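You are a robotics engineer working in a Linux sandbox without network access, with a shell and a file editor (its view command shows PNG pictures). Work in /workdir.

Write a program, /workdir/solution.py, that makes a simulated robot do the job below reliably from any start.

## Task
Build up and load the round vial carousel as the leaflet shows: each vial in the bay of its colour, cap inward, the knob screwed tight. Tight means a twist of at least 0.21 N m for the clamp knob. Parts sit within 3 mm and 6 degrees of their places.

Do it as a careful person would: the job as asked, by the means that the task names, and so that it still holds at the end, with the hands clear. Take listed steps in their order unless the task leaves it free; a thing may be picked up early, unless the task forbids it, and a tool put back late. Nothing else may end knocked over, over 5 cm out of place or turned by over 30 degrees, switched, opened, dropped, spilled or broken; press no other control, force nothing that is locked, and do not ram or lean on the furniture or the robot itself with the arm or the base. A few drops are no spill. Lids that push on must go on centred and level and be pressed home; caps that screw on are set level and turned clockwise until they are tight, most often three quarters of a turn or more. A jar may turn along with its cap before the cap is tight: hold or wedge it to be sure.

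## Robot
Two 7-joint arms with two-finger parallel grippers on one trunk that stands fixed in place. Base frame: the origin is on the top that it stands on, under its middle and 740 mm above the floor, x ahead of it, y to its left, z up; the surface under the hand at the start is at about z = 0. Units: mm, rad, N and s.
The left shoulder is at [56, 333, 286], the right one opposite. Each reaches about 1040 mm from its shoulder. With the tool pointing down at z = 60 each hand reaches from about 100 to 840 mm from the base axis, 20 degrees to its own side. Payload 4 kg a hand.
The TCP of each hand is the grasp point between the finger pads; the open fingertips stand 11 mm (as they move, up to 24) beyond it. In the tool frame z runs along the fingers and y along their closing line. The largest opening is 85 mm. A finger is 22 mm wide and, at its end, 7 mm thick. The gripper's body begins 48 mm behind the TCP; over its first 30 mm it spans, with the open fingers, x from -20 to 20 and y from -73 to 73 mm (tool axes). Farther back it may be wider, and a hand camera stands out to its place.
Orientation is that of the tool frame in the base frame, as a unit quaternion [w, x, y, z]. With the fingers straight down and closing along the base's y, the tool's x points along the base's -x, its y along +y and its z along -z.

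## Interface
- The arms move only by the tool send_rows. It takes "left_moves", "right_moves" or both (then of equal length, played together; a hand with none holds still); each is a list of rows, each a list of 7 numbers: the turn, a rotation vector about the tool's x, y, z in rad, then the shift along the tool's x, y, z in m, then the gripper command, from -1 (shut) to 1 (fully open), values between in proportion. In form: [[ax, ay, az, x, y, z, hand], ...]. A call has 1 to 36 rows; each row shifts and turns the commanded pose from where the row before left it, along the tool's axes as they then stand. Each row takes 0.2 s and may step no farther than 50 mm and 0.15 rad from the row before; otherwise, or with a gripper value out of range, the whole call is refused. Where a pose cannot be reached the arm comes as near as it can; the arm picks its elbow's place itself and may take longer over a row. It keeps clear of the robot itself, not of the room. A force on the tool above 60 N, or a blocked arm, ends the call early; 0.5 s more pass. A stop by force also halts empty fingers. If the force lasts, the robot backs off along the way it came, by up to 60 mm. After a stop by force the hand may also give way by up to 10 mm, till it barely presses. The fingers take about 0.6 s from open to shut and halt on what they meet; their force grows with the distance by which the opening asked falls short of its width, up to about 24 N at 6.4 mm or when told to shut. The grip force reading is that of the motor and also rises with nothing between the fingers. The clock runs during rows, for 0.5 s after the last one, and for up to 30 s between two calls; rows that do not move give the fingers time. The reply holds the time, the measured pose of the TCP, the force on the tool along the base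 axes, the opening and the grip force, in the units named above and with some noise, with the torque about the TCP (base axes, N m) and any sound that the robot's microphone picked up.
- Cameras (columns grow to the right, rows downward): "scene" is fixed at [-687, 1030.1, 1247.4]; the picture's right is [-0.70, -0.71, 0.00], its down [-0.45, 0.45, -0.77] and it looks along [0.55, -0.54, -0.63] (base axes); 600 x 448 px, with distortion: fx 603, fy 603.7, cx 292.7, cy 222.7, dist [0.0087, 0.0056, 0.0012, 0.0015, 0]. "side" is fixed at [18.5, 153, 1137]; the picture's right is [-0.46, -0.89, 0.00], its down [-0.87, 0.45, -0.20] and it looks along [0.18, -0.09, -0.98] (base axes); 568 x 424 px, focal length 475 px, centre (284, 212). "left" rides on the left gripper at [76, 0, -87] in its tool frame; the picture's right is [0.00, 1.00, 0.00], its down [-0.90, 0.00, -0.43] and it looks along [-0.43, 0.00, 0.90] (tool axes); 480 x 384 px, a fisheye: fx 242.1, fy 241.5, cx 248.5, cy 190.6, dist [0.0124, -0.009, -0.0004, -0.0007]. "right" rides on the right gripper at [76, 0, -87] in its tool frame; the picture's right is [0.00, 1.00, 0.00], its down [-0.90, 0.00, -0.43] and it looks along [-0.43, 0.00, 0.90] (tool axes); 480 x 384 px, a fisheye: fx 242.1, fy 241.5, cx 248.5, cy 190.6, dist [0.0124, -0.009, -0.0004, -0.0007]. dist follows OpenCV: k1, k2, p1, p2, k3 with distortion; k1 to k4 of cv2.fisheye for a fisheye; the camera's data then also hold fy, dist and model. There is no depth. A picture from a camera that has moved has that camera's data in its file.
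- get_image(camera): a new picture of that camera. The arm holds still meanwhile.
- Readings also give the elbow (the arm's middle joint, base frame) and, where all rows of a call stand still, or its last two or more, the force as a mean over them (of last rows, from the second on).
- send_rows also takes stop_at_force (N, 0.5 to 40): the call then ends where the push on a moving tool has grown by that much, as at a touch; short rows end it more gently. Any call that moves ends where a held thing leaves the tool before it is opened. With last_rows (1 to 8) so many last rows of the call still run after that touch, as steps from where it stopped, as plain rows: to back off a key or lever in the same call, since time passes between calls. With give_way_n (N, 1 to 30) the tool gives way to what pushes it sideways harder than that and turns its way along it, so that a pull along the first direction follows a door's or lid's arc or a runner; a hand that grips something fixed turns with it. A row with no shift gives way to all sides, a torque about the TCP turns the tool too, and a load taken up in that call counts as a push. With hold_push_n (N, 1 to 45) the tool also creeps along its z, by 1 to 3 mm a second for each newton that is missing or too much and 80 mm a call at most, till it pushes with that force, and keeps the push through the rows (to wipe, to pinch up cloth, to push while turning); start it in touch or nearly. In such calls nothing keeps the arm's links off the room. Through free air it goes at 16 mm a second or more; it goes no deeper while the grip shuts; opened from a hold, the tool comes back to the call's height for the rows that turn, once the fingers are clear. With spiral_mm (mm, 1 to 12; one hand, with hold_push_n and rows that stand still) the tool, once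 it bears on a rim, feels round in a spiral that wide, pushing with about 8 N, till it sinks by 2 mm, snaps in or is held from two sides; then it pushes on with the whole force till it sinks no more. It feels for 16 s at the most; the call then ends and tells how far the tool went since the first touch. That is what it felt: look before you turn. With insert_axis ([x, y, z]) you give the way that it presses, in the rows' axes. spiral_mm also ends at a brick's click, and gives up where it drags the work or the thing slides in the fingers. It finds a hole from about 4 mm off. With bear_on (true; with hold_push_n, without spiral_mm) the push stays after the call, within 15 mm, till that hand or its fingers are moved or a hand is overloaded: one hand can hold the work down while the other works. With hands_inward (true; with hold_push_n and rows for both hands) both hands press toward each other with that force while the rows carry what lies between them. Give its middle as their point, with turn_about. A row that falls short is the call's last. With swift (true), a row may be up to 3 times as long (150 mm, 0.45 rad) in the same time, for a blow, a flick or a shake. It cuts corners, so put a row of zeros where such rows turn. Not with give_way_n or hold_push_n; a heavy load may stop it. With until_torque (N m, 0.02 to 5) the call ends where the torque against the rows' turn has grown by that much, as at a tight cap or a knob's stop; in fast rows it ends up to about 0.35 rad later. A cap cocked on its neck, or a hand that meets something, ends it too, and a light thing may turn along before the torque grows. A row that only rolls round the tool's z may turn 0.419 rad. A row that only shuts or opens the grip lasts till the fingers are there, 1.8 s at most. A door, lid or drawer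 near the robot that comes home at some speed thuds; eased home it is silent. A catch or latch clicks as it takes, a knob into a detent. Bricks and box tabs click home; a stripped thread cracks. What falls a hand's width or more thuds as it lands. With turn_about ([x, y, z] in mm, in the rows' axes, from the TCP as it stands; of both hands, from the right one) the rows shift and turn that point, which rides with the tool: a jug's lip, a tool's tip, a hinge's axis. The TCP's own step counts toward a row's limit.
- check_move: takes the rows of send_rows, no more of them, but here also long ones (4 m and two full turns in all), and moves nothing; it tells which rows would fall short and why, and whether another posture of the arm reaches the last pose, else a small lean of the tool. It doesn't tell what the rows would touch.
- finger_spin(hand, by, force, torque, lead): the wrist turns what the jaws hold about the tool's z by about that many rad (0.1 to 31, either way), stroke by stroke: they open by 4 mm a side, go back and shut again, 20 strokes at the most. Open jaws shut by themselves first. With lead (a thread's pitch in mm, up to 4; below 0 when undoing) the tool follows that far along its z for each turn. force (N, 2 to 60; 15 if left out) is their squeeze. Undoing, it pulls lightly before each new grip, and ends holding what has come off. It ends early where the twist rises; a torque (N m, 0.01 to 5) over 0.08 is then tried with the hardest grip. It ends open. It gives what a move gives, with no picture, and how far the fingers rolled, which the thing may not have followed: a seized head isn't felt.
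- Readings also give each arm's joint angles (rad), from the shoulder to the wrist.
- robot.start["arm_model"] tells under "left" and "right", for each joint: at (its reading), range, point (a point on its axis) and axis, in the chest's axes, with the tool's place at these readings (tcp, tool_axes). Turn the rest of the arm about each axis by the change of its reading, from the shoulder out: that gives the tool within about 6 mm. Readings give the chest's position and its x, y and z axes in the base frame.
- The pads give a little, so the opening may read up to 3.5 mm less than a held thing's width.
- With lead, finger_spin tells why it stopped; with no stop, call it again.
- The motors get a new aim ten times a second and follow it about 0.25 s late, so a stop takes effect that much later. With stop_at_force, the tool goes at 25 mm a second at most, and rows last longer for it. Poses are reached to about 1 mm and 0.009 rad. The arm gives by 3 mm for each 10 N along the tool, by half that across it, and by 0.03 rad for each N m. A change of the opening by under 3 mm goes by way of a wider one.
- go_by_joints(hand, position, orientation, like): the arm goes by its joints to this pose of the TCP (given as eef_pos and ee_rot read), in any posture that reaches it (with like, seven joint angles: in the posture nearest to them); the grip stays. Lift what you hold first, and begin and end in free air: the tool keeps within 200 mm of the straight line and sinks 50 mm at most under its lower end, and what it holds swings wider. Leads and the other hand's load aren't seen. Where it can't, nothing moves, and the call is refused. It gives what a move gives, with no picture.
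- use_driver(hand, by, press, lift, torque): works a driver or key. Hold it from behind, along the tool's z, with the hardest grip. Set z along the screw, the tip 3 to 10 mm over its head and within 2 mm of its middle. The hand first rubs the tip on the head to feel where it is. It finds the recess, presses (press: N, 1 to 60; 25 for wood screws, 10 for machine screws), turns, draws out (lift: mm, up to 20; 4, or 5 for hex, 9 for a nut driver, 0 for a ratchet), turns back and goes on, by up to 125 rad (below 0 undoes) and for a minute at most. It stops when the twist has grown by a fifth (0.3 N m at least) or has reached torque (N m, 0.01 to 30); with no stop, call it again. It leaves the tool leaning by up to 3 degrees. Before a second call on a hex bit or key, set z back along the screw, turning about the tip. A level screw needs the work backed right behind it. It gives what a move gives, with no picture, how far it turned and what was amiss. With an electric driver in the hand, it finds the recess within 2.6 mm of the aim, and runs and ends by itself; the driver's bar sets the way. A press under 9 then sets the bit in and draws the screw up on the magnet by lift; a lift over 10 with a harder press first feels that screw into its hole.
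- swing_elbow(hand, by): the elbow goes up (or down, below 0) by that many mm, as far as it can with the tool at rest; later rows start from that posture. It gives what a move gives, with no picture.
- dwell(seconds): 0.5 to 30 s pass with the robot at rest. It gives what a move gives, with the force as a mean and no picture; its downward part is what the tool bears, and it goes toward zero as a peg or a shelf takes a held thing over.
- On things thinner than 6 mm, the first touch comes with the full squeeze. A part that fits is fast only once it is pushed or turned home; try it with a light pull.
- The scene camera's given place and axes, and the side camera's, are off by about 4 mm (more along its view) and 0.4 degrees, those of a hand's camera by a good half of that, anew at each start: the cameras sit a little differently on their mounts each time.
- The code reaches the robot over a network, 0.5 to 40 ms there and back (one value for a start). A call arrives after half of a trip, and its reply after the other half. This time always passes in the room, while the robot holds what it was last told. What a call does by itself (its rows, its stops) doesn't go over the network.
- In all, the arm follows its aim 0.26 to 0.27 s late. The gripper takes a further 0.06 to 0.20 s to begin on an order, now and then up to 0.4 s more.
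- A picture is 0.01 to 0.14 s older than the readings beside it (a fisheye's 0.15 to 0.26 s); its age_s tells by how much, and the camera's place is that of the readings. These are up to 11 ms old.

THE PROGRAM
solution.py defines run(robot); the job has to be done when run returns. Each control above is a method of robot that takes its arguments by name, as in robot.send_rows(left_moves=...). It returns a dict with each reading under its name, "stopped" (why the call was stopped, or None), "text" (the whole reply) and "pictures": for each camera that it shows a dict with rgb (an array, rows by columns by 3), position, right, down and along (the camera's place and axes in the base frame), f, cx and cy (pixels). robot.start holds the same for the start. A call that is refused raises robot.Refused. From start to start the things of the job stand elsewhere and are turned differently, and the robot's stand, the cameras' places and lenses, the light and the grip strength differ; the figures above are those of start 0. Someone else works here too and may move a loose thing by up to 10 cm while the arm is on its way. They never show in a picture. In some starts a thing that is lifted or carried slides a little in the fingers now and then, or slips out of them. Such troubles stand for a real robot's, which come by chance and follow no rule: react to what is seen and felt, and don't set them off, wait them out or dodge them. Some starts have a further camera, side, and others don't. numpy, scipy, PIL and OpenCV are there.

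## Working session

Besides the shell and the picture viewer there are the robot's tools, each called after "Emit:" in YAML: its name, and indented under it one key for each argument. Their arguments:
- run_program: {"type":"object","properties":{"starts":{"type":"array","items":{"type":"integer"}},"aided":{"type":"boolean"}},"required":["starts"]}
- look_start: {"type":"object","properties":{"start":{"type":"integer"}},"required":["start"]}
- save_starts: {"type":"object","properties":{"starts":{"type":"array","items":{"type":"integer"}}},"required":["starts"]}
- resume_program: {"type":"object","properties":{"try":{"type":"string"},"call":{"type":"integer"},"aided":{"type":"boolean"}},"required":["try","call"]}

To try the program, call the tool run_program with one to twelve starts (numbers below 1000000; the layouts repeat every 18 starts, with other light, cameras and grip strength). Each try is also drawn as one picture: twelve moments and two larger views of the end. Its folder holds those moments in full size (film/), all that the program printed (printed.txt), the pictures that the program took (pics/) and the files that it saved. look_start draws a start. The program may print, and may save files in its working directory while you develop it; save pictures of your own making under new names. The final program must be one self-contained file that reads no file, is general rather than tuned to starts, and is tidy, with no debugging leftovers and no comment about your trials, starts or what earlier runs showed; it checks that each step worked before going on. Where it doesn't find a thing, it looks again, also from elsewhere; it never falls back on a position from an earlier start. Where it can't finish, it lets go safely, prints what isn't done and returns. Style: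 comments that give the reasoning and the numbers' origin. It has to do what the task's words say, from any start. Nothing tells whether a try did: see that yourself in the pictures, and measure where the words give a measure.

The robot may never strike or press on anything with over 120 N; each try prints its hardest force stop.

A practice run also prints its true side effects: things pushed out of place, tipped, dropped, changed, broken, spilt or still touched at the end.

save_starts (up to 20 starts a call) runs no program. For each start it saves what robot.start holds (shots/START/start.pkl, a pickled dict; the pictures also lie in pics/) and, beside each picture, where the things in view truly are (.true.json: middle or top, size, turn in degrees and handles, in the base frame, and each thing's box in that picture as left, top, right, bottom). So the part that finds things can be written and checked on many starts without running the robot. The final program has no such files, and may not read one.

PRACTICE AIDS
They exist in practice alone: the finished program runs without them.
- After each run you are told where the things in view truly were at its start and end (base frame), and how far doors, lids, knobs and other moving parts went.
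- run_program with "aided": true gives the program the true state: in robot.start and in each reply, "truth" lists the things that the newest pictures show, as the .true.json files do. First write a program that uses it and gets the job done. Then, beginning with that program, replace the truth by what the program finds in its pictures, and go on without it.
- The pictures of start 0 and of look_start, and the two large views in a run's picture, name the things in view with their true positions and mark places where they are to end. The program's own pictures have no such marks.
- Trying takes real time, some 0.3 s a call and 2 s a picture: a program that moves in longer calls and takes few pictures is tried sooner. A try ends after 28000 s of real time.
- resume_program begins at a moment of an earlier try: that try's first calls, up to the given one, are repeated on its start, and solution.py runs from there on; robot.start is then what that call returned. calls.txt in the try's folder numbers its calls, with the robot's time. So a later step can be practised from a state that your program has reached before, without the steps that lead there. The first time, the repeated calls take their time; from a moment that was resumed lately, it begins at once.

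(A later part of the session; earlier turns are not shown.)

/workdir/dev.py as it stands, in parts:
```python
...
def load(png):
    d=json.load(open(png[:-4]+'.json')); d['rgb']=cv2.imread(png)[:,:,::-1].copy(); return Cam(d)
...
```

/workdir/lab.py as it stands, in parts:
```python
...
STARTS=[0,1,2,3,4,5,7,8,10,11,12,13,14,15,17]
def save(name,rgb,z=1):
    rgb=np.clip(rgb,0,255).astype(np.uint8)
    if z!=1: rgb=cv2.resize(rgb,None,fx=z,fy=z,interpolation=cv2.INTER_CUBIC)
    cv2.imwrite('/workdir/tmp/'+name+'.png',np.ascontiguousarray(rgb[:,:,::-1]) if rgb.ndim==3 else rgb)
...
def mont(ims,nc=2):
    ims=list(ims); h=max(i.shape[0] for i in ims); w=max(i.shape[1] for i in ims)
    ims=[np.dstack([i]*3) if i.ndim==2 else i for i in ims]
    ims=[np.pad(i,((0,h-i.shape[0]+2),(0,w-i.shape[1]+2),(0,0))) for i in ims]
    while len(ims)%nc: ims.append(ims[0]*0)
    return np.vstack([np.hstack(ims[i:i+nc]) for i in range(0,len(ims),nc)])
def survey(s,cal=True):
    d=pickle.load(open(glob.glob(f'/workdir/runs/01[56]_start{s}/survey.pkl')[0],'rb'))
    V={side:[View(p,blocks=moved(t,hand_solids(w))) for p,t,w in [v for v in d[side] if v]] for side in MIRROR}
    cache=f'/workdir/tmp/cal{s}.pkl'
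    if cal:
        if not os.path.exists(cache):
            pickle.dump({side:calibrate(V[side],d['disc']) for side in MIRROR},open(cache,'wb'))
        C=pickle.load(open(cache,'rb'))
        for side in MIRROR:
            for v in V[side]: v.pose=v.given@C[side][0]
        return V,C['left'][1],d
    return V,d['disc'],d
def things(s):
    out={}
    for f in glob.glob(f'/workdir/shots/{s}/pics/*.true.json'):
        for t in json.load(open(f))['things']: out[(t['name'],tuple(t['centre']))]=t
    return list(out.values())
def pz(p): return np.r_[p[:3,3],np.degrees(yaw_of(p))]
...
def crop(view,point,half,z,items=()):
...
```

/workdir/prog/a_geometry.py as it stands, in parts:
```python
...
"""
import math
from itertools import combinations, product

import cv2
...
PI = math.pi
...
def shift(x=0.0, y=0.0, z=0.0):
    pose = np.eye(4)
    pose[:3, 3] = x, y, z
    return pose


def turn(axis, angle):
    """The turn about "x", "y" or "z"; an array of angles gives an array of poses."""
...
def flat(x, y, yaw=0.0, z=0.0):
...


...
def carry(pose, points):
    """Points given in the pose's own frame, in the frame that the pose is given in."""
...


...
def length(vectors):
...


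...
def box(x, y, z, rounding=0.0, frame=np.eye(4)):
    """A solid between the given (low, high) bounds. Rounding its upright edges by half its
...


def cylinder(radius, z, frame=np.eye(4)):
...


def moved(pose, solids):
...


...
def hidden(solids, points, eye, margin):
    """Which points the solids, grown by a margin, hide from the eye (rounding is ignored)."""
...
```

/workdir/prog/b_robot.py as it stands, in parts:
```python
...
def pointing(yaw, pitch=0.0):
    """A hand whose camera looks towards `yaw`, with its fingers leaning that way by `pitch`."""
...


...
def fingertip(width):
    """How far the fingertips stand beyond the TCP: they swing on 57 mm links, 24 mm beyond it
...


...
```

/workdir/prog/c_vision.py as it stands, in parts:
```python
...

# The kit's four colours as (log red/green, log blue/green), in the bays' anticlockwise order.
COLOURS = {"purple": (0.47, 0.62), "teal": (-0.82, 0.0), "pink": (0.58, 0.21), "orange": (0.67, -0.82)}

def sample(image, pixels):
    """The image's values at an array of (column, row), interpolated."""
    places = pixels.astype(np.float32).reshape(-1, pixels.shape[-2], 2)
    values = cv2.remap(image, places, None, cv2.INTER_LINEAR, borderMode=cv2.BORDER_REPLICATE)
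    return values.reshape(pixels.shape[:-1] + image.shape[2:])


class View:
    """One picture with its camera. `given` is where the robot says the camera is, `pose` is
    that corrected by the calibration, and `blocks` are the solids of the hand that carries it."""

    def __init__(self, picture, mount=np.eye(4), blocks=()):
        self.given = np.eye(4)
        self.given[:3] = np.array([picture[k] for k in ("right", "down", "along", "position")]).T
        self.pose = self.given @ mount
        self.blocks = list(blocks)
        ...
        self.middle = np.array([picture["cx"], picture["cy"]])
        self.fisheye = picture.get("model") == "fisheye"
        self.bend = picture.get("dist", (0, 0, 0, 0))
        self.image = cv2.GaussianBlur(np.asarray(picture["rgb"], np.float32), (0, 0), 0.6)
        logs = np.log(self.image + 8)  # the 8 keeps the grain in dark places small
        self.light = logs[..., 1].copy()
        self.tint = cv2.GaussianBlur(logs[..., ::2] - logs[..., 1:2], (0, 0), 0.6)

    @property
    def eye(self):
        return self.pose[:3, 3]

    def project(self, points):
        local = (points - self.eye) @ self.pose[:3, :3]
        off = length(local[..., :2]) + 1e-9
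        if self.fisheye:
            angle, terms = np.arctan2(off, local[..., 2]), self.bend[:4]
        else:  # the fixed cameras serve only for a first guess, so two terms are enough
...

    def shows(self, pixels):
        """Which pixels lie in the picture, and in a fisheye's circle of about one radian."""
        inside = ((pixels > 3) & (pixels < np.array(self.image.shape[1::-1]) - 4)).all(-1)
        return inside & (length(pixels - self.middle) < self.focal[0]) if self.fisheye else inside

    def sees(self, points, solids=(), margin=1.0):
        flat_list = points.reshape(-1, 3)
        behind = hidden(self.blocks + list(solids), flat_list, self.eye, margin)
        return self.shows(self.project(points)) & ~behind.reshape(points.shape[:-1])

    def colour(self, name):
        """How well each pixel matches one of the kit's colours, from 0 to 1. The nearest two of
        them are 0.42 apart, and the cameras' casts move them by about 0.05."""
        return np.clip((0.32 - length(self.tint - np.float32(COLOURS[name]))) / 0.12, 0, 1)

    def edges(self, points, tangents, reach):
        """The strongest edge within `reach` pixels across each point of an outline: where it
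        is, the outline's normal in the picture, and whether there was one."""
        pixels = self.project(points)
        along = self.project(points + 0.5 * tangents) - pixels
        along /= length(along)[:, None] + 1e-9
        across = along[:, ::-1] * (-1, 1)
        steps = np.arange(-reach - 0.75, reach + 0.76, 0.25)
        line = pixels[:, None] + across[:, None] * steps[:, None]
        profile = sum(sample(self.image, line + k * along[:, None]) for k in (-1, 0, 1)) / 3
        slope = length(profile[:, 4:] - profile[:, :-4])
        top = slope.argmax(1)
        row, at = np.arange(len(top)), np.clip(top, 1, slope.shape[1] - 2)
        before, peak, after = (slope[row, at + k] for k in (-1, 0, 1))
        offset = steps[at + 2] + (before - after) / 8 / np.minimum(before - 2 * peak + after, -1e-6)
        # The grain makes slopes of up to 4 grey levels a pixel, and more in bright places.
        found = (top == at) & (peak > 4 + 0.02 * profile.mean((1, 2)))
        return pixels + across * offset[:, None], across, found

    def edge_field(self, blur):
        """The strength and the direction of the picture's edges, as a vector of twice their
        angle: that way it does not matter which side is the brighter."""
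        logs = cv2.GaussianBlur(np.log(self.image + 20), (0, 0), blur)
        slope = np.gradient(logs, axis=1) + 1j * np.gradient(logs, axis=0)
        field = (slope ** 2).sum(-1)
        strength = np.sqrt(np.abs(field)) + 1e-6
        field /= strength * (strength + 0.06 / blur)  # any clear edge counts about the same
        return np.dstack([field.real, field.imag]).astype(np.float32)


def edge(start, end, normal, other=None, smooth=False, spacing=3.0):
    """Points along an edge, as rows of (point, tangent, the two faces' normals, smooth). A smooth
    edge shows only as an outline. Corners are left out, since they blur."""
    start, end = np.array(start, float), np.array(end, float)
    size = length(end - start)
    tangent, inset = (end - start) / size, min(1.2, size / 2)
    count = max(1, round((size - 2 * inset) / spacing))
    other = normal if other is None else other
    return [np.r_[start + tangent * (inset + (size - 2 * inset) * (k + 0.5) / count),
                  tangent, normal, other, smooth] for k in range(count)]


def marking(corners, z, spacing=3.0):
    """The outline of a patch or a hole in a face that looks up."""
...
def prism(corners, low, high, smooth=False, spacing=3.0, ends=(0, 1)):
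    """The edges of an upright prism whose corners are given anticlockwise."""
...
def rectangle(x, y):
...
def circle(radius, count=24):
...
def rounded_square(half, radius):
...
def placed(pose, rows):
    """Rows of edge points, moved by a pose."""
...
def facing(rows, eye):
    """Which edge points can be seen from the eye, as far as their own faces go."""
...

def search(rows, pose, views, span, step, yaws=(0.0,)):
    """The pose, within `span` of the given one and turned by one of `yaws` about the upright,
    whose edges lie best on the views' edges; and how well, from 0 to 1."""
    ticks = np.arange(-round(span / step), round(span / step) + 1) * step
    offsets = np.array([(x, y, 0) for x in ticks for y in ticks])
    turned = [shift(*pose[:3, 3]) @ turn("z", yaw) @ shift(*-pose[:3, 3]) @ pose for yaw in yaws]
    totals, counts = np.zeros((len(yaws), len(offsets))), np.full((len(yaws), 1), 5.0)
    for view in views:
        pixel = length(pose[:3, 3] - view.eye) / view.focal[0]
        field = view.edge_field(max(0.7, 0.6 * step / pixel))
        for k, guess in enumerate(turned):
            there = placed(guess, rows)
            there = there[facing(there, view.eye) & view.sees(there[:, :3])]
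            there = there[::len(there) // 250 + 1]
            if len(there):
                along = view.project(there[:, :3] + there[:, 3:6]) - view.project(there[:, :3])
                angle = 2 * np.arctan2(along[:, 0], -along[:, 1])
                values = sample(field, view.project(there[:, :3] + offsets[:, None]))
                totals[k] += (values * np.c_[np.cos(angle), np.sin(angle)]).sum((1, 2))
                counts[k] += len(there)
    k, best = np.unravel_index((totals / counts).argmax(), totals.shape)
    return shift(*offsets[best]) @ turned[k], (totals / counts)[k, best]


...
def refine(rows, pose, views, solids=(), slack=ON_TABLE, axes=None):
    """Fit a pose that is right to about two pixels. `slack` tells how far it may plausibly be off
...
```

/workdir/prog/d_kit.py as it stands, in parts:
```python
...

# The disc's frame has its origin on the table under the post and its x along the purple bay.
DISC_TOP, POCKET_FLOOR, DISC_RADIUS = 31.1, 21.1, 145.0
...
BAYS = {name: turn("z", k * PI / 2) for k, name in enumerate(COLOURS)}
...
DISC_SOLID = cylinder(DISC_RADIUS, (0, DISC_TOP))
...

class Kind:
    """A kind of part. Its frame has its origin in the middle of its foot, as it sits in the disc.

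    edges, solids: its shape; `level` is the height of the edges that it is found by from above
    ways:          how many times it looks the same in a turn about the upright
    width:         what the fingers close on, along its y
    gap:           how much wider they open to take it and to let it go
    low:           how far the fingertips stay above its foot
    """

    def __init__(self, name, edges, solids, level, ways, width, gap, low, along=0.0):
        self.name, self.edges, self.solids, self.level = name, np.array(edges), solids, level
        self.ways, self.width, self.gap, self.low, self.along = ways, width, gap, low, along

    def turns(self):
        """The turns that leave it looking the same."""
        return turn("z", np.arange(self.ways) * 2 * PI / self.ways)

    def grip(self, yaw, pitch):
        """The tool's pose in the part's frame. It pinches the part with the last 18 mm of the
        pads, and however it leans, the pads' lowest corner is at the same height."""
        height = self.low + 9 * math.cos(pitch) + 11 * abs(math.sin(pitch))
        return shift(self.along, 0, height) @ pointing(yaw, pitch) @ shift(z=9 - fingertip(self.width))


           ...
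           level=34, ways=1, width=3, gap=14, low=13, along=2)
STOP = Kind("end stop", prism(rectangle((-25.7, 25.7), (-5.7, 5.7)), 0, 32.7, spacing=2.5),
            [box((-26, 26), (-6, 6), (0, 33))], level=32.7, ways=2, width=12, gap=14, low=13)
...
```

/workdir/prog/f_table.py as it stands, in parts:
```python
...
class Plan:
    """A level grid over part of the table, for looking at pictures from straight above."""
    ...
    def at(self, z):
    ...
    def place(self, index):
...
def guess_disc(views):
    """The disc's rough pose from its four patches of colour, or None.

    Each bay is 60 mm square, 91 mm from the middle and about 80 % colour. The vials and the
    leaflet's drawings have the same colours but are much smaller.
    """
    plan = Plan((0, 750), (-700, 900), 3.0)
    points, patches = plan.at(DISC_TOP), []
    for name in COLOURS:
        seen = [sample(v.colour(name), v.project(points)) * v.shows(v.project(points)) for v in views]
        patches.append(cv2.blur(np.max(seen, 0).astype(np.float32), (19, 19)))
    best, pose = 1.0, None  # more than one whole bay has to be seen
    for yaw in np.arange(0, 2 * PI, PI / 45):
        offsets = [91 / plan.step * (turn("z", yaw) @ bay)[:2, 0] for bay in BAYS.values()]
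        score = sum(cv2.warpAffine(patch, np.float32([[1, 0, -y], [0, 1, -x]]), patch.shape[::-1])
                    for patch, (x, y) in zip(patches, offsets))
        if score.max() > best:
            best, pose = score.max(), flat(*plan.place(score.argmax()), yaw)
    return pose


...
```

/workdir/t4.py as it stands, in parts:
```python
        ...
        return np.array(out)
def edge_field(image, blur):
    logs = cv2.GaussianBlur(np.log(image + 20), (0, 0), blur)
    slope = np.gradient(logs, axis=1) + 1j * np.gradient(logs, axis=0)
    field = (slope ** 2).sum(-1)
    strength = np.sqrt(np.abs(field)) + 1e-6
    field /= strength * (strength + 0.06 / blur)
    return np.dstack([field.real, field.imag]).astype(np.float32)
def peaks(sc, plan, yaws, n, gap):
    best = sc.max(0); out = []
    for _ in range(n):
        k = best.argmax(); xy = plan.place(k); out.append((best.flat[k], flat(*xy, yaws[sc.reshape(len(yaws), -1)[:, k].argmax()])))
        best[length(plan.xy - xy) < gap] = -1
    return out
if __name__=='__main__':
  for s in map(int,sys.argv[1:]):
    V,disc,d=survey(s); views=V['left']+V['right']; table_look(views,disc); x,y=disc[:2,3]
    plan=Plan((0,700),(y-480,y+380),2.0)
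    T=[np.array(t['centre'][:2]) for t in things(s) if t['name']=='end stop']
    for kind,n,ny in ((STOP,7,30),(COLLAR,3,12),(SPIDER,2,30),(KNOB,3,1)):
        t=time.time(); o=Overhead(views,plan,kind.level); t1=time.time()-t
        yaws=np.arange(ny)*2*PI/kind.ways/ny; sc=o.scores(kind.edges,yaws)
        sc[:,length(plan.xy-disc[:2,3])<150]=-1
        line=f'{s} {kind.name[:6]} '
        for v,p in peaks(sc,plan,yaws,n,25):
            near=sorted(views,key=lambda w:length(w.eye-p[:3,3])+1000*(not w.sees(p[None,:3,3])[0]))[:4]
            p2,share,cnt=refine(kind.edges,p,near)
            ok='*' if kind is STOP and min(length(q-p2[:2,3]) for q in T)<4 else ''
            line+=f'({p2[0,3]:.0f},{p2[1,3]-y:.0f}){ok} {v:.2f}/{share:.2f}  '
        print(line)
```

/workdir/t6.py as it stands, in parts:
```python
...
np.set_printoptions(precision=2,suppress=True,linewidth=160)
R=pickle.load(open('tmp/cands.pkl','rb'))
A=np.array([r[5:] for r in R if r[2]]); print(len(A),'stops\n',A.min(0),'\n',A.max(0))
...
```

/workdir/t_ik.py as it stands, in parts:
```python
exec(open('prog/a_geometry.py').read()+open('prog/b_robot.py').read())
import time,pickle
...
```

View /workdir/tmp/a.png

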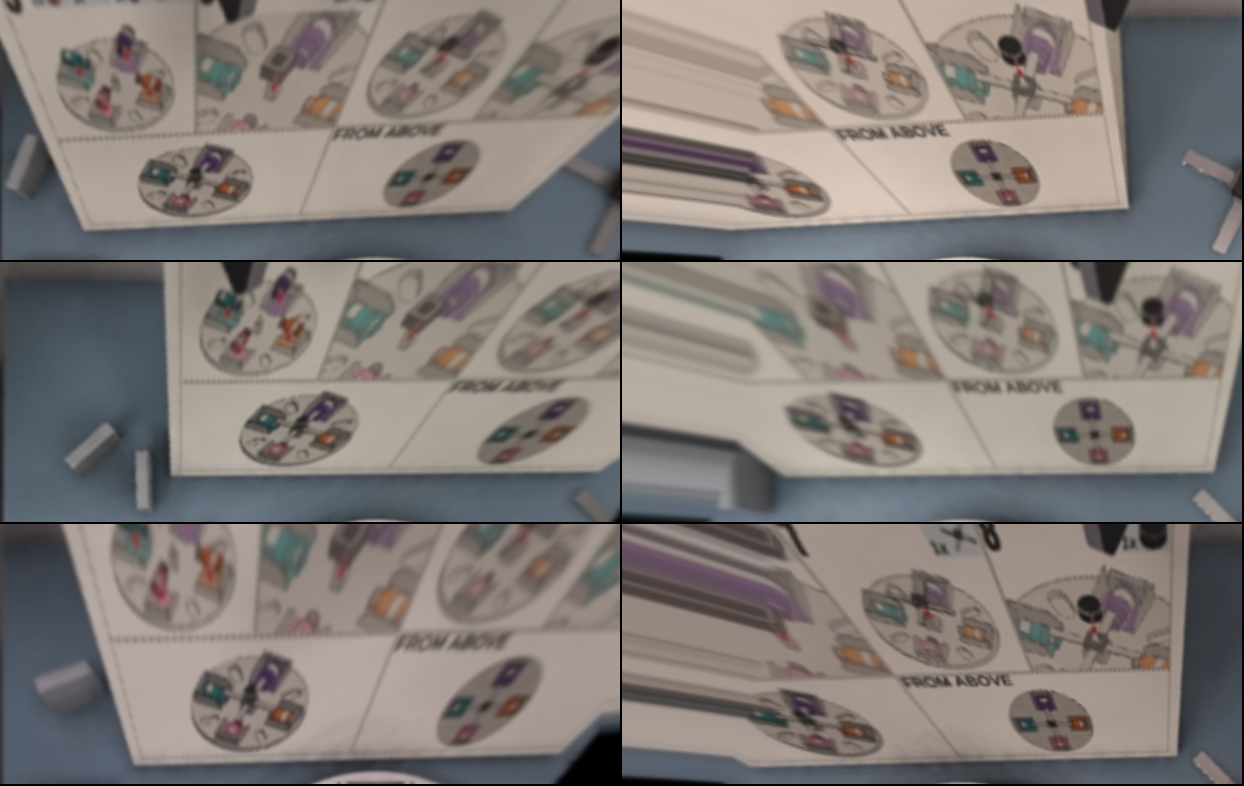

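```bash
cd /workdir; python3 - <<'EOF'
s=open('prog/c_vision.py').read()
a=s.index('class View:'); b=s.index('    @property\n    def eye')
s=s[:a]+'''def edge_field(image, blur):
    """The strength and the direction of an image's edges, as a vector of twice their angle: that
    way it does not matter which side is the brighter."""
    logs = cv2.GaussianBlur(np.log(image + 20), (0, 0), blur)
    slope = np.gradient(logs, axis=1) + 1j * np.gradient(logs, axis=0)
    field = (slope ** 2).sum(-1)
    strength = np.sqrt(np.abs(field)) + 1e-6
    field /= strength * (strength + 0.06 / blur)  # any clear edge counts about the same
    return np.dstack([field.real, field.imag]).astype(np.float32)


class View:
    """One picture with its camera. `given` is where the robot says the camera is, `pose` is that
    corrected by the calibration, and `blocks` are the solids of the hand that carries it.

    A shade is (log red/green, log blue/green, log green). Taken relative to the bare table's, it
    is free of the camera's cast and of the light's strength.
    """

    def __init__(self, picture, mount=np.eye(4), table=np.zeros(3), blocks=()):
        self.given = np.eye(4)
        self.given[:3] = np.array([picture[k] for k in ("right", "down", "along", "position")]).T
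        self.pose, self.table, self.blocks = self.given @ mount, table, list(blocks)
        self.focal = np.array([picture["f"], picture.get("fy", picture["f"])])
        self.middle = np.array([picture["cx"], picture["cy"]])
        self.fisheye = picture.get("model") == "fisheye"
        self.bend = picture.get("dist", (0, 0, 0, 0))
        self.image = cv2.GaussianBlur(np.asarray(picture["rgb"], np.float32), (0, 0), 0.6)
        logs = np.log(self.image + 8)  # the 8 keeps the grain in dark places small
        tint = cv2.GaussianBlur(logs[..., ::2] - logs[..., 1:2], (0, 0), 0.6)
        self.shades = np.dstack([tint, logs[..., 1]])

'''+s[b:]
a=s.index('    def shows(self'); b=s.index('    def edges(self')
s=s[:a]+'''    def sees(self, points, solids=(), margin=1.0):
        """Which points lie in the picture (a fisheye's ends 1.08 rad off its axis), unhidden."""
        pixels = self.project(points)
        inside = ((pixels > 3) & (pixels < np.array(self.image.shape[1::-1]) - 4)).all(-1)
        if self.fisheye:
            inside &= length(pixels - self.middle) < 1.08 * self.focal[0]
        inside[inside] = ~hidden(self.blocks + list(solids), points[inside], self.eye, margin)
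        return inside

    def shade(self, points):
        return sample(self.shades, self.project(points)) - self.table

    def worth(self, points):
        """How much this view counts at points of a level face: more where its pixels are fine."""
        sight = self.eye - points
        density = self.focal[0] ** 2 * sight[..., 2] / length(sight) ** 3  # pixels a square mm
        return np.minimum(density, 1.0) ** 2

'''+s[b:]
a=s.index('    def edge_field(self'); b=s.index('def edge(start')
s=s[:a].rstrip()+'\n\n\n'+s[b:]
s=s.replace("field = view.edge_field(max(0.7, 0.6 * step / pixel))","field = edge_field(view.image, max(0.7, 0.6 * step / pixel))")
a=s.index("# The kit's four colours"); b=s.index('def sample')
s=s[:a]+s[b:]
open('prog/c_vision.py','w').write(s)

s=open('prog/d_kit.py').read()
s=s.replace("# The disc's frame has","""# The kit's four colours as (log red/green, log blue/green), in the bays' anticlockwise order,
# and the blue of the table. The cameras' casts move them by about 0.05.
COLOURS = {"purple": (0.47, 0.62), "teal": (-0.82, 0.0), "pink": (0.58, 0.21), "orange": (0.67, -0.82)}
TABLE_BLUE = np.array([-0.06, 0.065])

# The disc's frame has""")
a=s.index('class Kind:')
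s=s[:a]+'''@dataclass(eq=False)
class Kind:
    """A kind of thing. Its frame has its origin in the middle of its foot."""
    name: str
    edges: np.ndarray
    solids: list
    ways: int             # how many times it looks the same in a turn about the upright
    patch: list           # points of a face that looks up, all at one height
    shade: tuple          # that face's shade
    leeway: tuple         # how far the shade may be off; at twice as much it is something else
    width: float = 0.0    # what the fingers close on
    gap: float = 14.0     # how much wider they open round it
    low: float = 0.0      # how far the fingertips stay above its foot
    along: float = 0.0    # where along its x they take it

    def turns(self):
        """The turns that leave it looking the same."""
        return turn("z", np.arange(self.ways) * 2 * PI / self.ways)

    def likeness(self, shades):
        return np.clip(2 - np.abs((shades - self.shade) / self.leeway).max(-1), 0, 1)

    def grip(self, yaw, pitch):
        """The tool's pose in the part's frame. It pinches the part with the last 18 mm of the
        pads, and however it leans, the pads' lowest corner is at the same height."""
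        height = self.low + 9 * math.cos(pitch) + 11 * abs(math.sin(pitch))
        return shift(self.along, 0, height) @ pointing(yaw, pitch) @ shift(z=9 - fingertip(self.width))


def points(xs, ys, z):
    return [(x, y, z) for x in xs for y in ys]


def fin():
    """A plate of 72 x 34 x 3 whose top corner at -x is cut off. Only its short edges tell its
    place along its length, so those count four times. Being bright metal, it may have any light."""
    profile = [(-36, 0), (36, 0), (36, 34), (-20, 34), (-36, 20)]
    edges = placed(turn("x", PI / 2), prism(profile, -1.5, 1.5, spacing=2.5))
    edges = np.vstack([edges] + [edges[np.abs(edges[:, 4]) > 0.9]] * 3)
    return Kind("fin", edges, [box((-36, 36), (-1.5, 1.5), (0, 34))], 1,
                points(range(-16, 33, 4), [0], 34), (0.14, -0.1, 0.1), (0.1, 0.1, 1.0),
                width=3, low=13, along=2)


def end_stop():
    """A grey block of 52 x 12 x 33; its rounded edges show 0.3 mm inside that."""
    edges = prism(rectangle((-25.7, 25.7), (-5.7, 5.7)), 0, 32.7, spacing=2.5)
    return Kind("end stop", np.array(edges), [box((-26, 26), (-6, 6), (0, 33))], 2,
                points(range(-20, 21, 4), (-2, 2), 32.7), (0.11, -0.065, 0.2), (0.035, 0.035, 0.4),
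                width=12, low=13)


def vial(colour):
    """It lies along x, cap first, 60 long and 30 thick. Clear glass has no reliable edges; the
    label's band of colour and its white band have, and so has the cap."""
    edges, lying = [], shift(z=15) @ turn("y", PI / 2)
    for radius, rings in ((15.0, (-23.0, -7.5, 7.5)), (10.4, (26.5, 29.7))):
        ring = circle(radius, 36)
        edges += [row for row in prism(ring, rings[0], rings[-1], smooth=True) if row[12]]
        for x, (a, b) in product(rings, zip(ring, ring[1:] + ring[:1])):
            edges += edge((*a, x), (*b, x), (a[0] + b[0], a[1] + b[1], 0))
    return Kind(f"{colour} vial", placed(lying, edges), [cylinder(15, (-30, 30), lying)], 1,
                points((-4, 0, 4), (-8, -4, 0, 4, 8), 28), (*(COLOURS[colour] - TABLE_BLUE), 0),
                (0.2, 0.2, 1.5), width=30, gap=8, low=9.5, along=-7)


def collar():
    edges = prism(rounded_square(18, 3.5), 0, 19.7, smooth=True)
    edges += marking(rectangle((-8.5, 8.5), (-8.5, 8.5)), 19.7)
    return Kind("collar", np.array(edges), [box((-18, 18), (-18, 18), (0, 20), 3)], 4,
                [(*p, 19.7) for p in rounded_square(13, 1) + circle(13, 4)],
                (0.155, -0.1, 0.1), (0.05, 0.05, 0.6), width=36, low=4)


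def spider():
    """A black hub, 30 square and 14 high, on four thin metal arms."""
    arm = [row for row in marking(rectangle((24, 71.5), (-7, 7)), 2, 4) if row[0] > 24.1]
    hub = prism(rounded_square(15, 4), 2, 14, smooth=True, ends=(1,))
    solids = [box((-15, 15), (-15, 15), (0, 14), 4), box((-71.5, 71.5), (-7, 7), (0, 2)),
              box((-7, 7), (-71.5, 71.5), (0, 2))]
    return Kind("spider", np.vstack([hub] + [placed(bay, arm) for bay in BAYS.values()]), solids, 4,
                [(*p, 2) for r in (35, 45, 55, 65) for p in circle(r, 4)],
                (0.155, -0.105, 0.1), (0.05, 0.05, 0.6), width=30, low=4.5)


def knob():
    """Black and round; it may be taken from any side, of which 12 are tried."""
    return Kind("knob", np.array(prism(circle(15.5), 0, 21, smooth=True)), [cylinder(15.8, (0, 22))], 12,
                [(*p, 21) for r in (4, 9) for p in circle(r, 8)],
                (0.125, -0.09, -0.8), (0.06, 0.06, 0.45), width=31.5, low=8)


def rack():
    """A dark block of 86 x 274 x 14, with eight slots 34 mm apart across its length."""
    edges = prism(rectangle((-43, 43), (-137, 137)), 0, 14, spacing=5, ends=(1,))
    return Kind("rack", np.array(edges), [box((-43, 43), (-137, 137), (0, 14))], 2,
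                points((-36, -18, 0, 18, 36), range(-102, 103, 34), 14),
                (0.08, -0.05, -0.65), (0.05, 0.05, 0.35))


def leaflet():
    """A board, 421 wide and 320 long, that leans back by 0.6 rad on a stand."""
    edges = edge((0, -210, 2), (0, 210, 2), (0, 0, 1), spacing=8)
    for y in (-210.5, 210.5):
        edges += edge((0, y, 2), (90, y, 133), (0, 0, 1), spacing=4)
    solids = [box((-3, 130), (-214, 214), (0, 325), frame=turn("y", 0.6)), box((0, 205), (-214, 214), (0, 8))]
    return Kind("leaflet", np.array(edges), solids, 1, points((8, 16), range(-205, 206, 10), 2),
                (0.13, -0.18, 0.4), (0.06, 0.06, 0.5))


FIN, STOP, COLLAR, SPIDER, KNOB = fin(), end_stop(), collar(), spider(), knob()
VIALS = {colour: vial(colour) for colour in COLOURS}
RACK, LEAFLET = rack(), leaflet()
RACK_SLOTS = [shift(0, 34 * (k - 3.5), 5) for k in range(8)]
CRADLE_HEIGHT = 12.0  # of a vial's underside in the cradle
CRADLE_SOLID = box((-29, 11), (-27, 27), (-CRADLE_HEIGHT, 7))  # the cradle's part under a vial


'''
open('prog/d_kit.py','w').write(s)
s=open('prog/a_geometry.py').read()
s=s.replace("import math\n","import math\nfrom dataclasses import dataclass\n"); open('prog/a_geometry.py','w').write(s)

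s=open('prog/f_table.py').read()
s=s.replace('''    points, patches = plan.at(DISC_TOP), []
    for name in COLOURS:
        seen = [sample(v.colour(name), v.project(points)) * v.shows(v.project(points)) for v in views]
        patches.append(cv2.blur(np.max(seen, 0).astype(np.float32), (19, 19)))
''','''    top, patches = plan.at(DISC_TOP), []
    tints = np.array([view.shade(top)[..., :2] * view.sees(top)[..., None] for view in views])
    for tint in COLOURS.values():  # the nearest two colours are 0.42 apart
        match = np.clip((0.32 - length(tints - tint).min(0)) / 0.12, 0, 1)
        patches.append(cv2.blur(match.astype(np.float32), (19, 19)))
''')
s=s.rstrip()+'''


def table_shade(views, disc):
    """The bare table's shade in one camera's pictures, taken round the disc."""
    ring = carry(disc, np.array([(*p, 0) for r in (165, 190, 230) for p in circle(r, 90)]))
    solids = moved(disc, [DISC_SOLID])
    shades = np.vstack([sample(v.shades, v.project(ring))[v.sees(ring, solids)] for v in views])
    blue = shades[length(shades[:, :2] - TABLE_BLUE) < 0.09]
    return np.median(blue, 0) if len(blue) else np.r_[TABLE_BLUE, 4.9]


def bare(views, places):
    """At which places some view shows the table itself, be it in shadow."""
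    found = np.zeros(places.shape[:-1], bool)
    for view in views:
        shade = view.shade(places)
        found |= view.sees(places) & (length(shade[..., :2]) < 0.05) & (np.abs(shade[..., 2] + 0.15) < 0.55)
    return found


def propose(kind, views, plan, base, count):
    """The most likely poses of a kind of thing whose foot is at the height `base`.

    All views are laid over the plan at the height of its top face. Edges that truly lie at that
    height fall on the same place from every view, and all others smear. The face's outline and
    its shade are then tried at every place and turn.
    """
    level = kind.patch[0][2]
    top = plan.at(base + level)
    layers, total = 0.0, 0.003  # this much worth is a view from about 700 mm
    for view in views:
        seen = cv2.erode(view.sees(top[::4, ::4], margin=3).astype(np.float32), None)
        worth = (view.worth(top) * cv2.resize(seen, top.shape[1::-1]))[..., None]
        field = edge_field(sample(view.image, view.project(top)), 0.6)
        layers, total = layers + worth * np.dstack([field, view.shade(top)]), total + worth
    layers = layers / total
    layers = np.dstack([layers[..., :2], kind.likeness(layers[..., 2:])]).astype(np.float32)

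    outline = kind.edges[(np.abs(kind.edges[:, 2] - level) < 2.5) & (np.abs(kind.edges[:, 5]) < 0.6)]
    reach = length(outline[:, :2]).max()
    half, sector = int(reach / plan.step) + 2, 2 * PI / kind.ways
    yaws = np.linspace(0, sector, math.ceil(sector * reach / 1.5 / plan.step), endpoint=False)
    best, best_yaw = np.zeros(top.shape[:2], np.float32), np.zeros(top.shape[:2])
    for yaw in yaws:
        rows, patch = placed(turn("z", yaw), outline), carry(turn("z", yaw), np.array(kind.patch, float))
        angle = 2 * np.arctan2(rows[:, 4], -rows[:, 3])
        terms = ((rows, np.cos(angle)), (rows, np.sin(angle)), (patch, 0.6))
        score = 0.0
        for k, (places, weights) in enumerate(terms):
            kernel = np.zeros((2 * half + 1, 2 * half + 1), np.float32)
            np.add.at(kernel, tuple(np.round(places[:, :2].T / plan.step).astype(int) + half), weights)
            score = score + cv2.filter2D(layers[..., k], -1, kernel / len(places), borderType=0)
        best_yaw[score > best] = yaw
        best = np.maximum(best, score)
    poses = []
    for _ in range(count):
        peak = best.argmax()
        poses.append(flat(*plan.place(peak), best_yaw.flat[peak], base))
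        best[length(plan.xy - plan.place(peak)) < 22] = 0
    return poses


def locate(kind, pose, views, span, swing, solids=()):
    """Fit a thing that is within `span` mm and `swing` rad of the pose. Gives its pose, and a
    rating: about 0.6 for the thing itself, and under 0.35 for anything else."""
    patch = carry(pose, np.array(kind.patch, float))
    worths = np.array([(view.worth(patch) * view.sees(patch, solids)).mean() for view in views])
    views = [views[k] for k in np.argsort(-worths)[:4] if worths[k] > 0.02 * worths.max()]
    if not views:
        return pose, 0.0
    step = max(1.0, span / 8)
    steps = round(swing * length(kind.edges[:, :2]).max() / step / 1.5)
    pose, strength = search(kind.edges, pose, views, span, step, np.linspace(-swing, swing, 2 * steps + 1)
                            if steps else [0.0], solids)
    pose, share, _ = refine(kind.edges, pose, views, solids)
    patch = carry(pose, np.array(kind.patch, float))
    worths = np.array([view.worth(patch) * view.sees(patch, solids) for view in views]) + 1e-9
    shade = np.average([view.shade(patch) for view in views], (0, 1), worths[..., None] * np.ones(3))
    return pose, (strength + share) / 2 * kind.likeness(shade)


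'''
open('prog/f_table.py','w').write(s)
s=open('prog/c_vision.py').read()
s=s.replace("def search(rows, pose, views, span, step, yaws=(0.0,)):","def search(rows, pose, views, span, step, yaws=(0.0,), solids=()):")
s=s.replace("there = there[facing(there, view.eye) & view.sees(there[:, :3])]","there = there[facing(there, view.eye) & view.sees(there[:, :3], solids)]")
open('prog/c_vision.py','w').write(s)
s=open('lab.py').read()
s=s.replace("            for v in V[side]: v.pose=v.given@C[side][0]","            for v in V[side]: v.pose=v.given@C[side][0]\n            t=table_shade(V[side],C[side][1])\n            for v in V[side]: v.table=t")
open('lab.py','w').write(s)
EOF
cat > t5.py <<'EOF'
from lab import *
from multiprocessing import Pool
def job(s):
    V,disc,d=survey(s); views=V['left']+V['right']; x,y=disc[:2,3]; out=[]
    TT=things(s)
    for kind,base,n,true,step in [(STOP,0,8,4,2),(COLLAR,0,3,1,2),(SPIDER,0,2,1,2),(KNOB,0,4,1,2),(RACK,0,2,1,4),(LEAFLET,0,2,1,5)]+[(k,12,4,1,2) for k in VIALS.values()]:
        t=time.time(); plan=Plan((0,700),(y-480,y+380),step); R=[]
        for p in propose(kind,views,plan,base,n):
            if kind in VIALS.values(): r=max([locate(kind,p@turn('z',a),views,6,0.25) for a in (0,PI)],key=lambda r:r[1])
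            else: r=locate(kind,p,views,2*step,0.04 if step>2 else 0.08)
            patch=carry(r[0],np.array(kind.patch,float)); w=np.array([v.worth(patch)*v.sees(patch) for v in views])+1e-9
            R.append((r[1],r[0],np.average([v.shade(patch) for v in views],(0,1),w[...,None]*np.ones(3))))
        R.sort(key=lambda r:-r[0])
        name={'end stop':'end stop','rack':'bay fin'}.get(kind.name,kind.name.replace(' vial',' cap vial'))
        T=[np.array(t['centre'][:2]) for t in TT if t['name']==name]
        if kind is RACK: T=[np.mean(T,0)]
        err=max(min(length(q-r[1][:2,3]) for q in T) for r in R[:true]) if T else -1
        out.append((s,kind.name,R[true-1][0],R[true][0],err,time.time()-t,*R[true-1][2],*(pz(R[0][1])-[0,y,0,0])))
    return out
if __name__=='__main__':
    R=sum(Pool(2).map(job,STARTS),[]); pickle.dump(R,open('tmp/cands.pkl','wb'))
    for name in dict.fromkeys(r[1] for r in R):
        A=np.array([r[2:] for r in R if r[1]==name]); print(name,'\n ',A.min(0),'\n ',A.max(0))
EOF
time python3 t5.py
```

```text
end stop 
  [ 0.45  0.24  0.93  1.3   0.11 -0.07  0.09 81.44 32.81  0.    7.54] 
  [  0.54   0.38   2.11   2.     0.12  -0.07   0.45 616.76 297.62   0.   178.56]
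collar 
  [   0.53    0.15   -1.      0.85    0.13   -0.13   -0.05   65.75 -339.72    0.     -2.56] 
  [  0.73   0.3   -1.     1.33   0.18  -0.07   0.36 355.32 131.81   0.    84.91]
spider 
  [   0.42    0.1    -1.      1.35    0.14   -0.12    0.03  473.06 -302.55    0.      4.41] 
  [   0.74    0.24   -1.      1.89    0.17   -0.09    0.17  572.17 -265.81    0.     81.96]
knob 
  [   0.52    0.38   -1.      0.83    0.12   -0.1    -0.89   65.   -399.84    0.     -7.48] 
  [  0.79   0.46  -1.     1.19   0.13  -0.08  -0.45 416.67  21.97   0.    24.54]
rack 
  [  0.51   0.43   0.4    0.83   0.09  -0.06  -0.59 314.1  268.63   0.    87.49] 
  [  0.69   0.64   1.31   1.18   0.1   -0.04  -0.4  357.32 297.26   0.    92.46]
leaflet 
  [  0.52   0.4   -1.     1.13   0.15  -0.15   0.26 522.44 -21.72   0.    -2.25] 
  [  0.69   0.58  -1.     1.56   0.16  -0.14   0.38 547.91  63.95   0.     4.28]
purple vial 
  [   0.21    0.16    0.53    2.62    0.46    0.45   -0.66  160.68 -355.62   12.   -179.9 ] 
  [  0.6    0.31 445.5    3.07   0.52   0.56  -0.32 458.37   2.5   12.   179.78]
teal vial 
  [   0.47    0.24    0.24    2.61   -0.77   -0.07    0.02  293.42 -353.22   12.   -112.62] 
  [   0.63    0.31    2.83    3.47   -0.61   -0.07    0.19  390.58 -219.38   12.    -68.62]
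pink vial 
  [   0.14    0.13    0.33    2.49    0.47    0.05   -0.3   220.84 -291.62   12.   -174.99] 
  [  0.46   0.24 357.13   3.04   0.67   0.15   0.09 286.54  20.37  12.   179.41]
orange vial 
  [   0.27    0.13    0.25    2.13    0.67   -0.87   -0.29  244.46 -343.08   12.   -113.26] 
  [  0.62   0.3  198.7    3.36   0.73  -0.75  -0.04 353.68 -85.19  12.    89.56]
real	2m31.937s
user	4m40.487s
sys	0m3.594s
```

```bash
cd /workdir; cat > t6.py <<'EOF'
from lab import *
R=pickle.load(open('tmp/cands.pkl','rb'))
for r in R:
    if 'vial' in r[1] and r[2]<0.4: print(r[0],r[1],np.array(r[2:]))
ims=[]
for s in (0,2,4,12):
    V,disc,d=survey(s); views=V['left']+V['right']; x,y=disc[:2,3]
    for c in ('pink','purple'):
        kind=VIALS[c]; t=[t for t in things(s) if t['name']==c+' cap vial'][0]
        plan=Plan((0,700),(y-480,y+380),2); P=propose(kind,views,plan,12,4)
        print(s,c,t['centre'],t['yaw'],[np.round(pz(p)[[0,1,3]]).astype(int).tolist() for p in P])
        ims.append(crop(V['right'][2] if s!=12 else V['right'][1],t['centre'],40,4,[(kind.edges,P[0])]))
save('a',mont(ims,4))
EOF
python3 t6.py
```

```text
0 purple vial [  0.21   0.16 383.24   2.89   0.46   0.45  -0.61 458.03  -1.12  12.     0.11]
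0 pink vial [  0.24   0.16 284.3    2.5    0.67   0.15  -0.22 248.57  -0.51  12.   178.93]
1 purple vial [  0.27   0.19 427.64   2.86   0.46   0.45  -0.66 458.37  -1.05  12.    -1.24]
1 pink vial [  0.2    0.18 338.56   2.64   0.66   0.15  -0.3  248.09  -0.26  12.   177.88]
3 pink vial [  0.21   0.17 316.53   2.62   0.47   0.06  -0.02 241.39  19.28  12.   167.59]
4 pink vial [  0.19   0.16 354.92   3.04   0.52   0.07  -0.11 240.66  13.76  12.   179.41]
5 purple vial [  0.22   0.16 358.38   2.92   0.5    0.52  -0.55 441.18  -1.06  12.     0.83]
5 pink vial [  0.17   0.15 314.59   2.92   0.48   0.05   0.06 241.71  20.37  12.   167.79]
5 orange vial [  0.27   0.14 198.7    2.93   0.73  -0.84  -0.29 350.78 -85.19  12.    89.16]
7 purple vial [   0.27    0.17  345.35    3.07    0.52    0.54   -0.56  437.68   -1.23   12.   -179.9 ]
7 pink vial [  0.18   0.14 253.26   2.97   0.5    0.06   0.02 241.    19.37  12.   167.16]
7 orange vial [  0.3    0.15 151.49   2.6    0.7   -0.77  -0.24 353.68 -88.42  12.    89.56]
8 purple vial [  0.29   0.21 340.41   2.91   0.5    0.53  -0.58 442.48  -1.6   12.    -0.83]
8 pink vial [  0.18   0.16 267.21   2.81   0.64   0.15  -0.21 286.54  -1.2   12.    -1.84]
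10 purple vial [   0.31    0.19  445.5     2.65    0.52    0.55   -0.51  440.89   -1.06   12.   -178.99]
10 pink vial [  0.3    0.21 347.64   2.91   0.65   0.15  -0.21 264.25  -0.95  12.    -0.42]
11 purple vial [  0.3    0.3  359.49   2.96   0.51   0.53  -0.58 438.03   2.5   12.   179.78]
11 pink vial [  0.19   0.17 309.36   2.56   0.49   0.06   0.07 241.24  19.13  12.   167.14]
11 orange vial [  0.28   0.13 187.54   2.99   0.73  -0.84  -0.23 351.1  -88.32  12.    88.65]
12 purple vial [  0.3    0.18 431.82   2.62   0.49   0.51  -0.61 442.17   1.86  12.     0.64]
12 pink vial [  0.3    0.22 332.11   2.89   0.63   0.14  -0.19 267.43  -1.27  12.     0.03]
13 pink vial [  0.2    0.19 339.04   2.56   0.47   0.05   0.09 240.76  19.5   12.   167.6 ]
14 purple vial [  0.28   0.19 427.73   2.69   0.5    0.53  -0.57 441.83  -1.23  12.    -1.23]
14 pink vial [  0.2    0.16 355.24   2.83   0.49   0.06   0.06 242.54  19.04  12.   167.44]
15 pink vial [  0.21   0.13 357.13   2.59   0.5    0.06   0.04 241.23  19.06  12.   167.23]
17 pink vial [   0.14    0.13  205.53    2.92    0.53    0.09    0.01  245.31  -14.12   12.   -174.99]
0 pink [225.0, -222.0, 27.0] -24.0 [[266, 80, 180], [286, 66, 0], [254, 60, 180], [282, 44, 0]]
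0 purple [179.0, -202.0, 27.0] -24.0 [[438, 80, 0], [418, 62, 180], [452, 62, 0], [436, 46, 0]]
2 pink [221.0, -128.0, 27.0] -19.0 [[270, 160, 180], [226, -130, -118], [282, 180, 0], [250, 148, 180]]
2 purple [174.0, -111.0, 27.0] -19.0 [[450, 166, 0], [424, 162, 180], [440, 146, 180], [180, -114, -111]]
4 pink [250.0, -278.0, 27.0] 18.0 [[266, 47, 180], [266, 79, 180], [286, 65, 0], [244, 81, 180]]
4 purple [203.0, -293.0, 27.0] 18.0 [[432, 65, 180], [454, 63, 0], [422, 45, 180], [212, -287, -69]]
12 pink [195.0, 137.0, 27.0] -15.0 [[270, 464, 180], [252, 478, 180], [254, 446, 180], [284, 446, 0]]
12 purple [146.0, 150.0, 27.0] -15.0 [[440, 458, 0], [422, 478, 180], [458, 478, 0], [458, 444, 0]]
```

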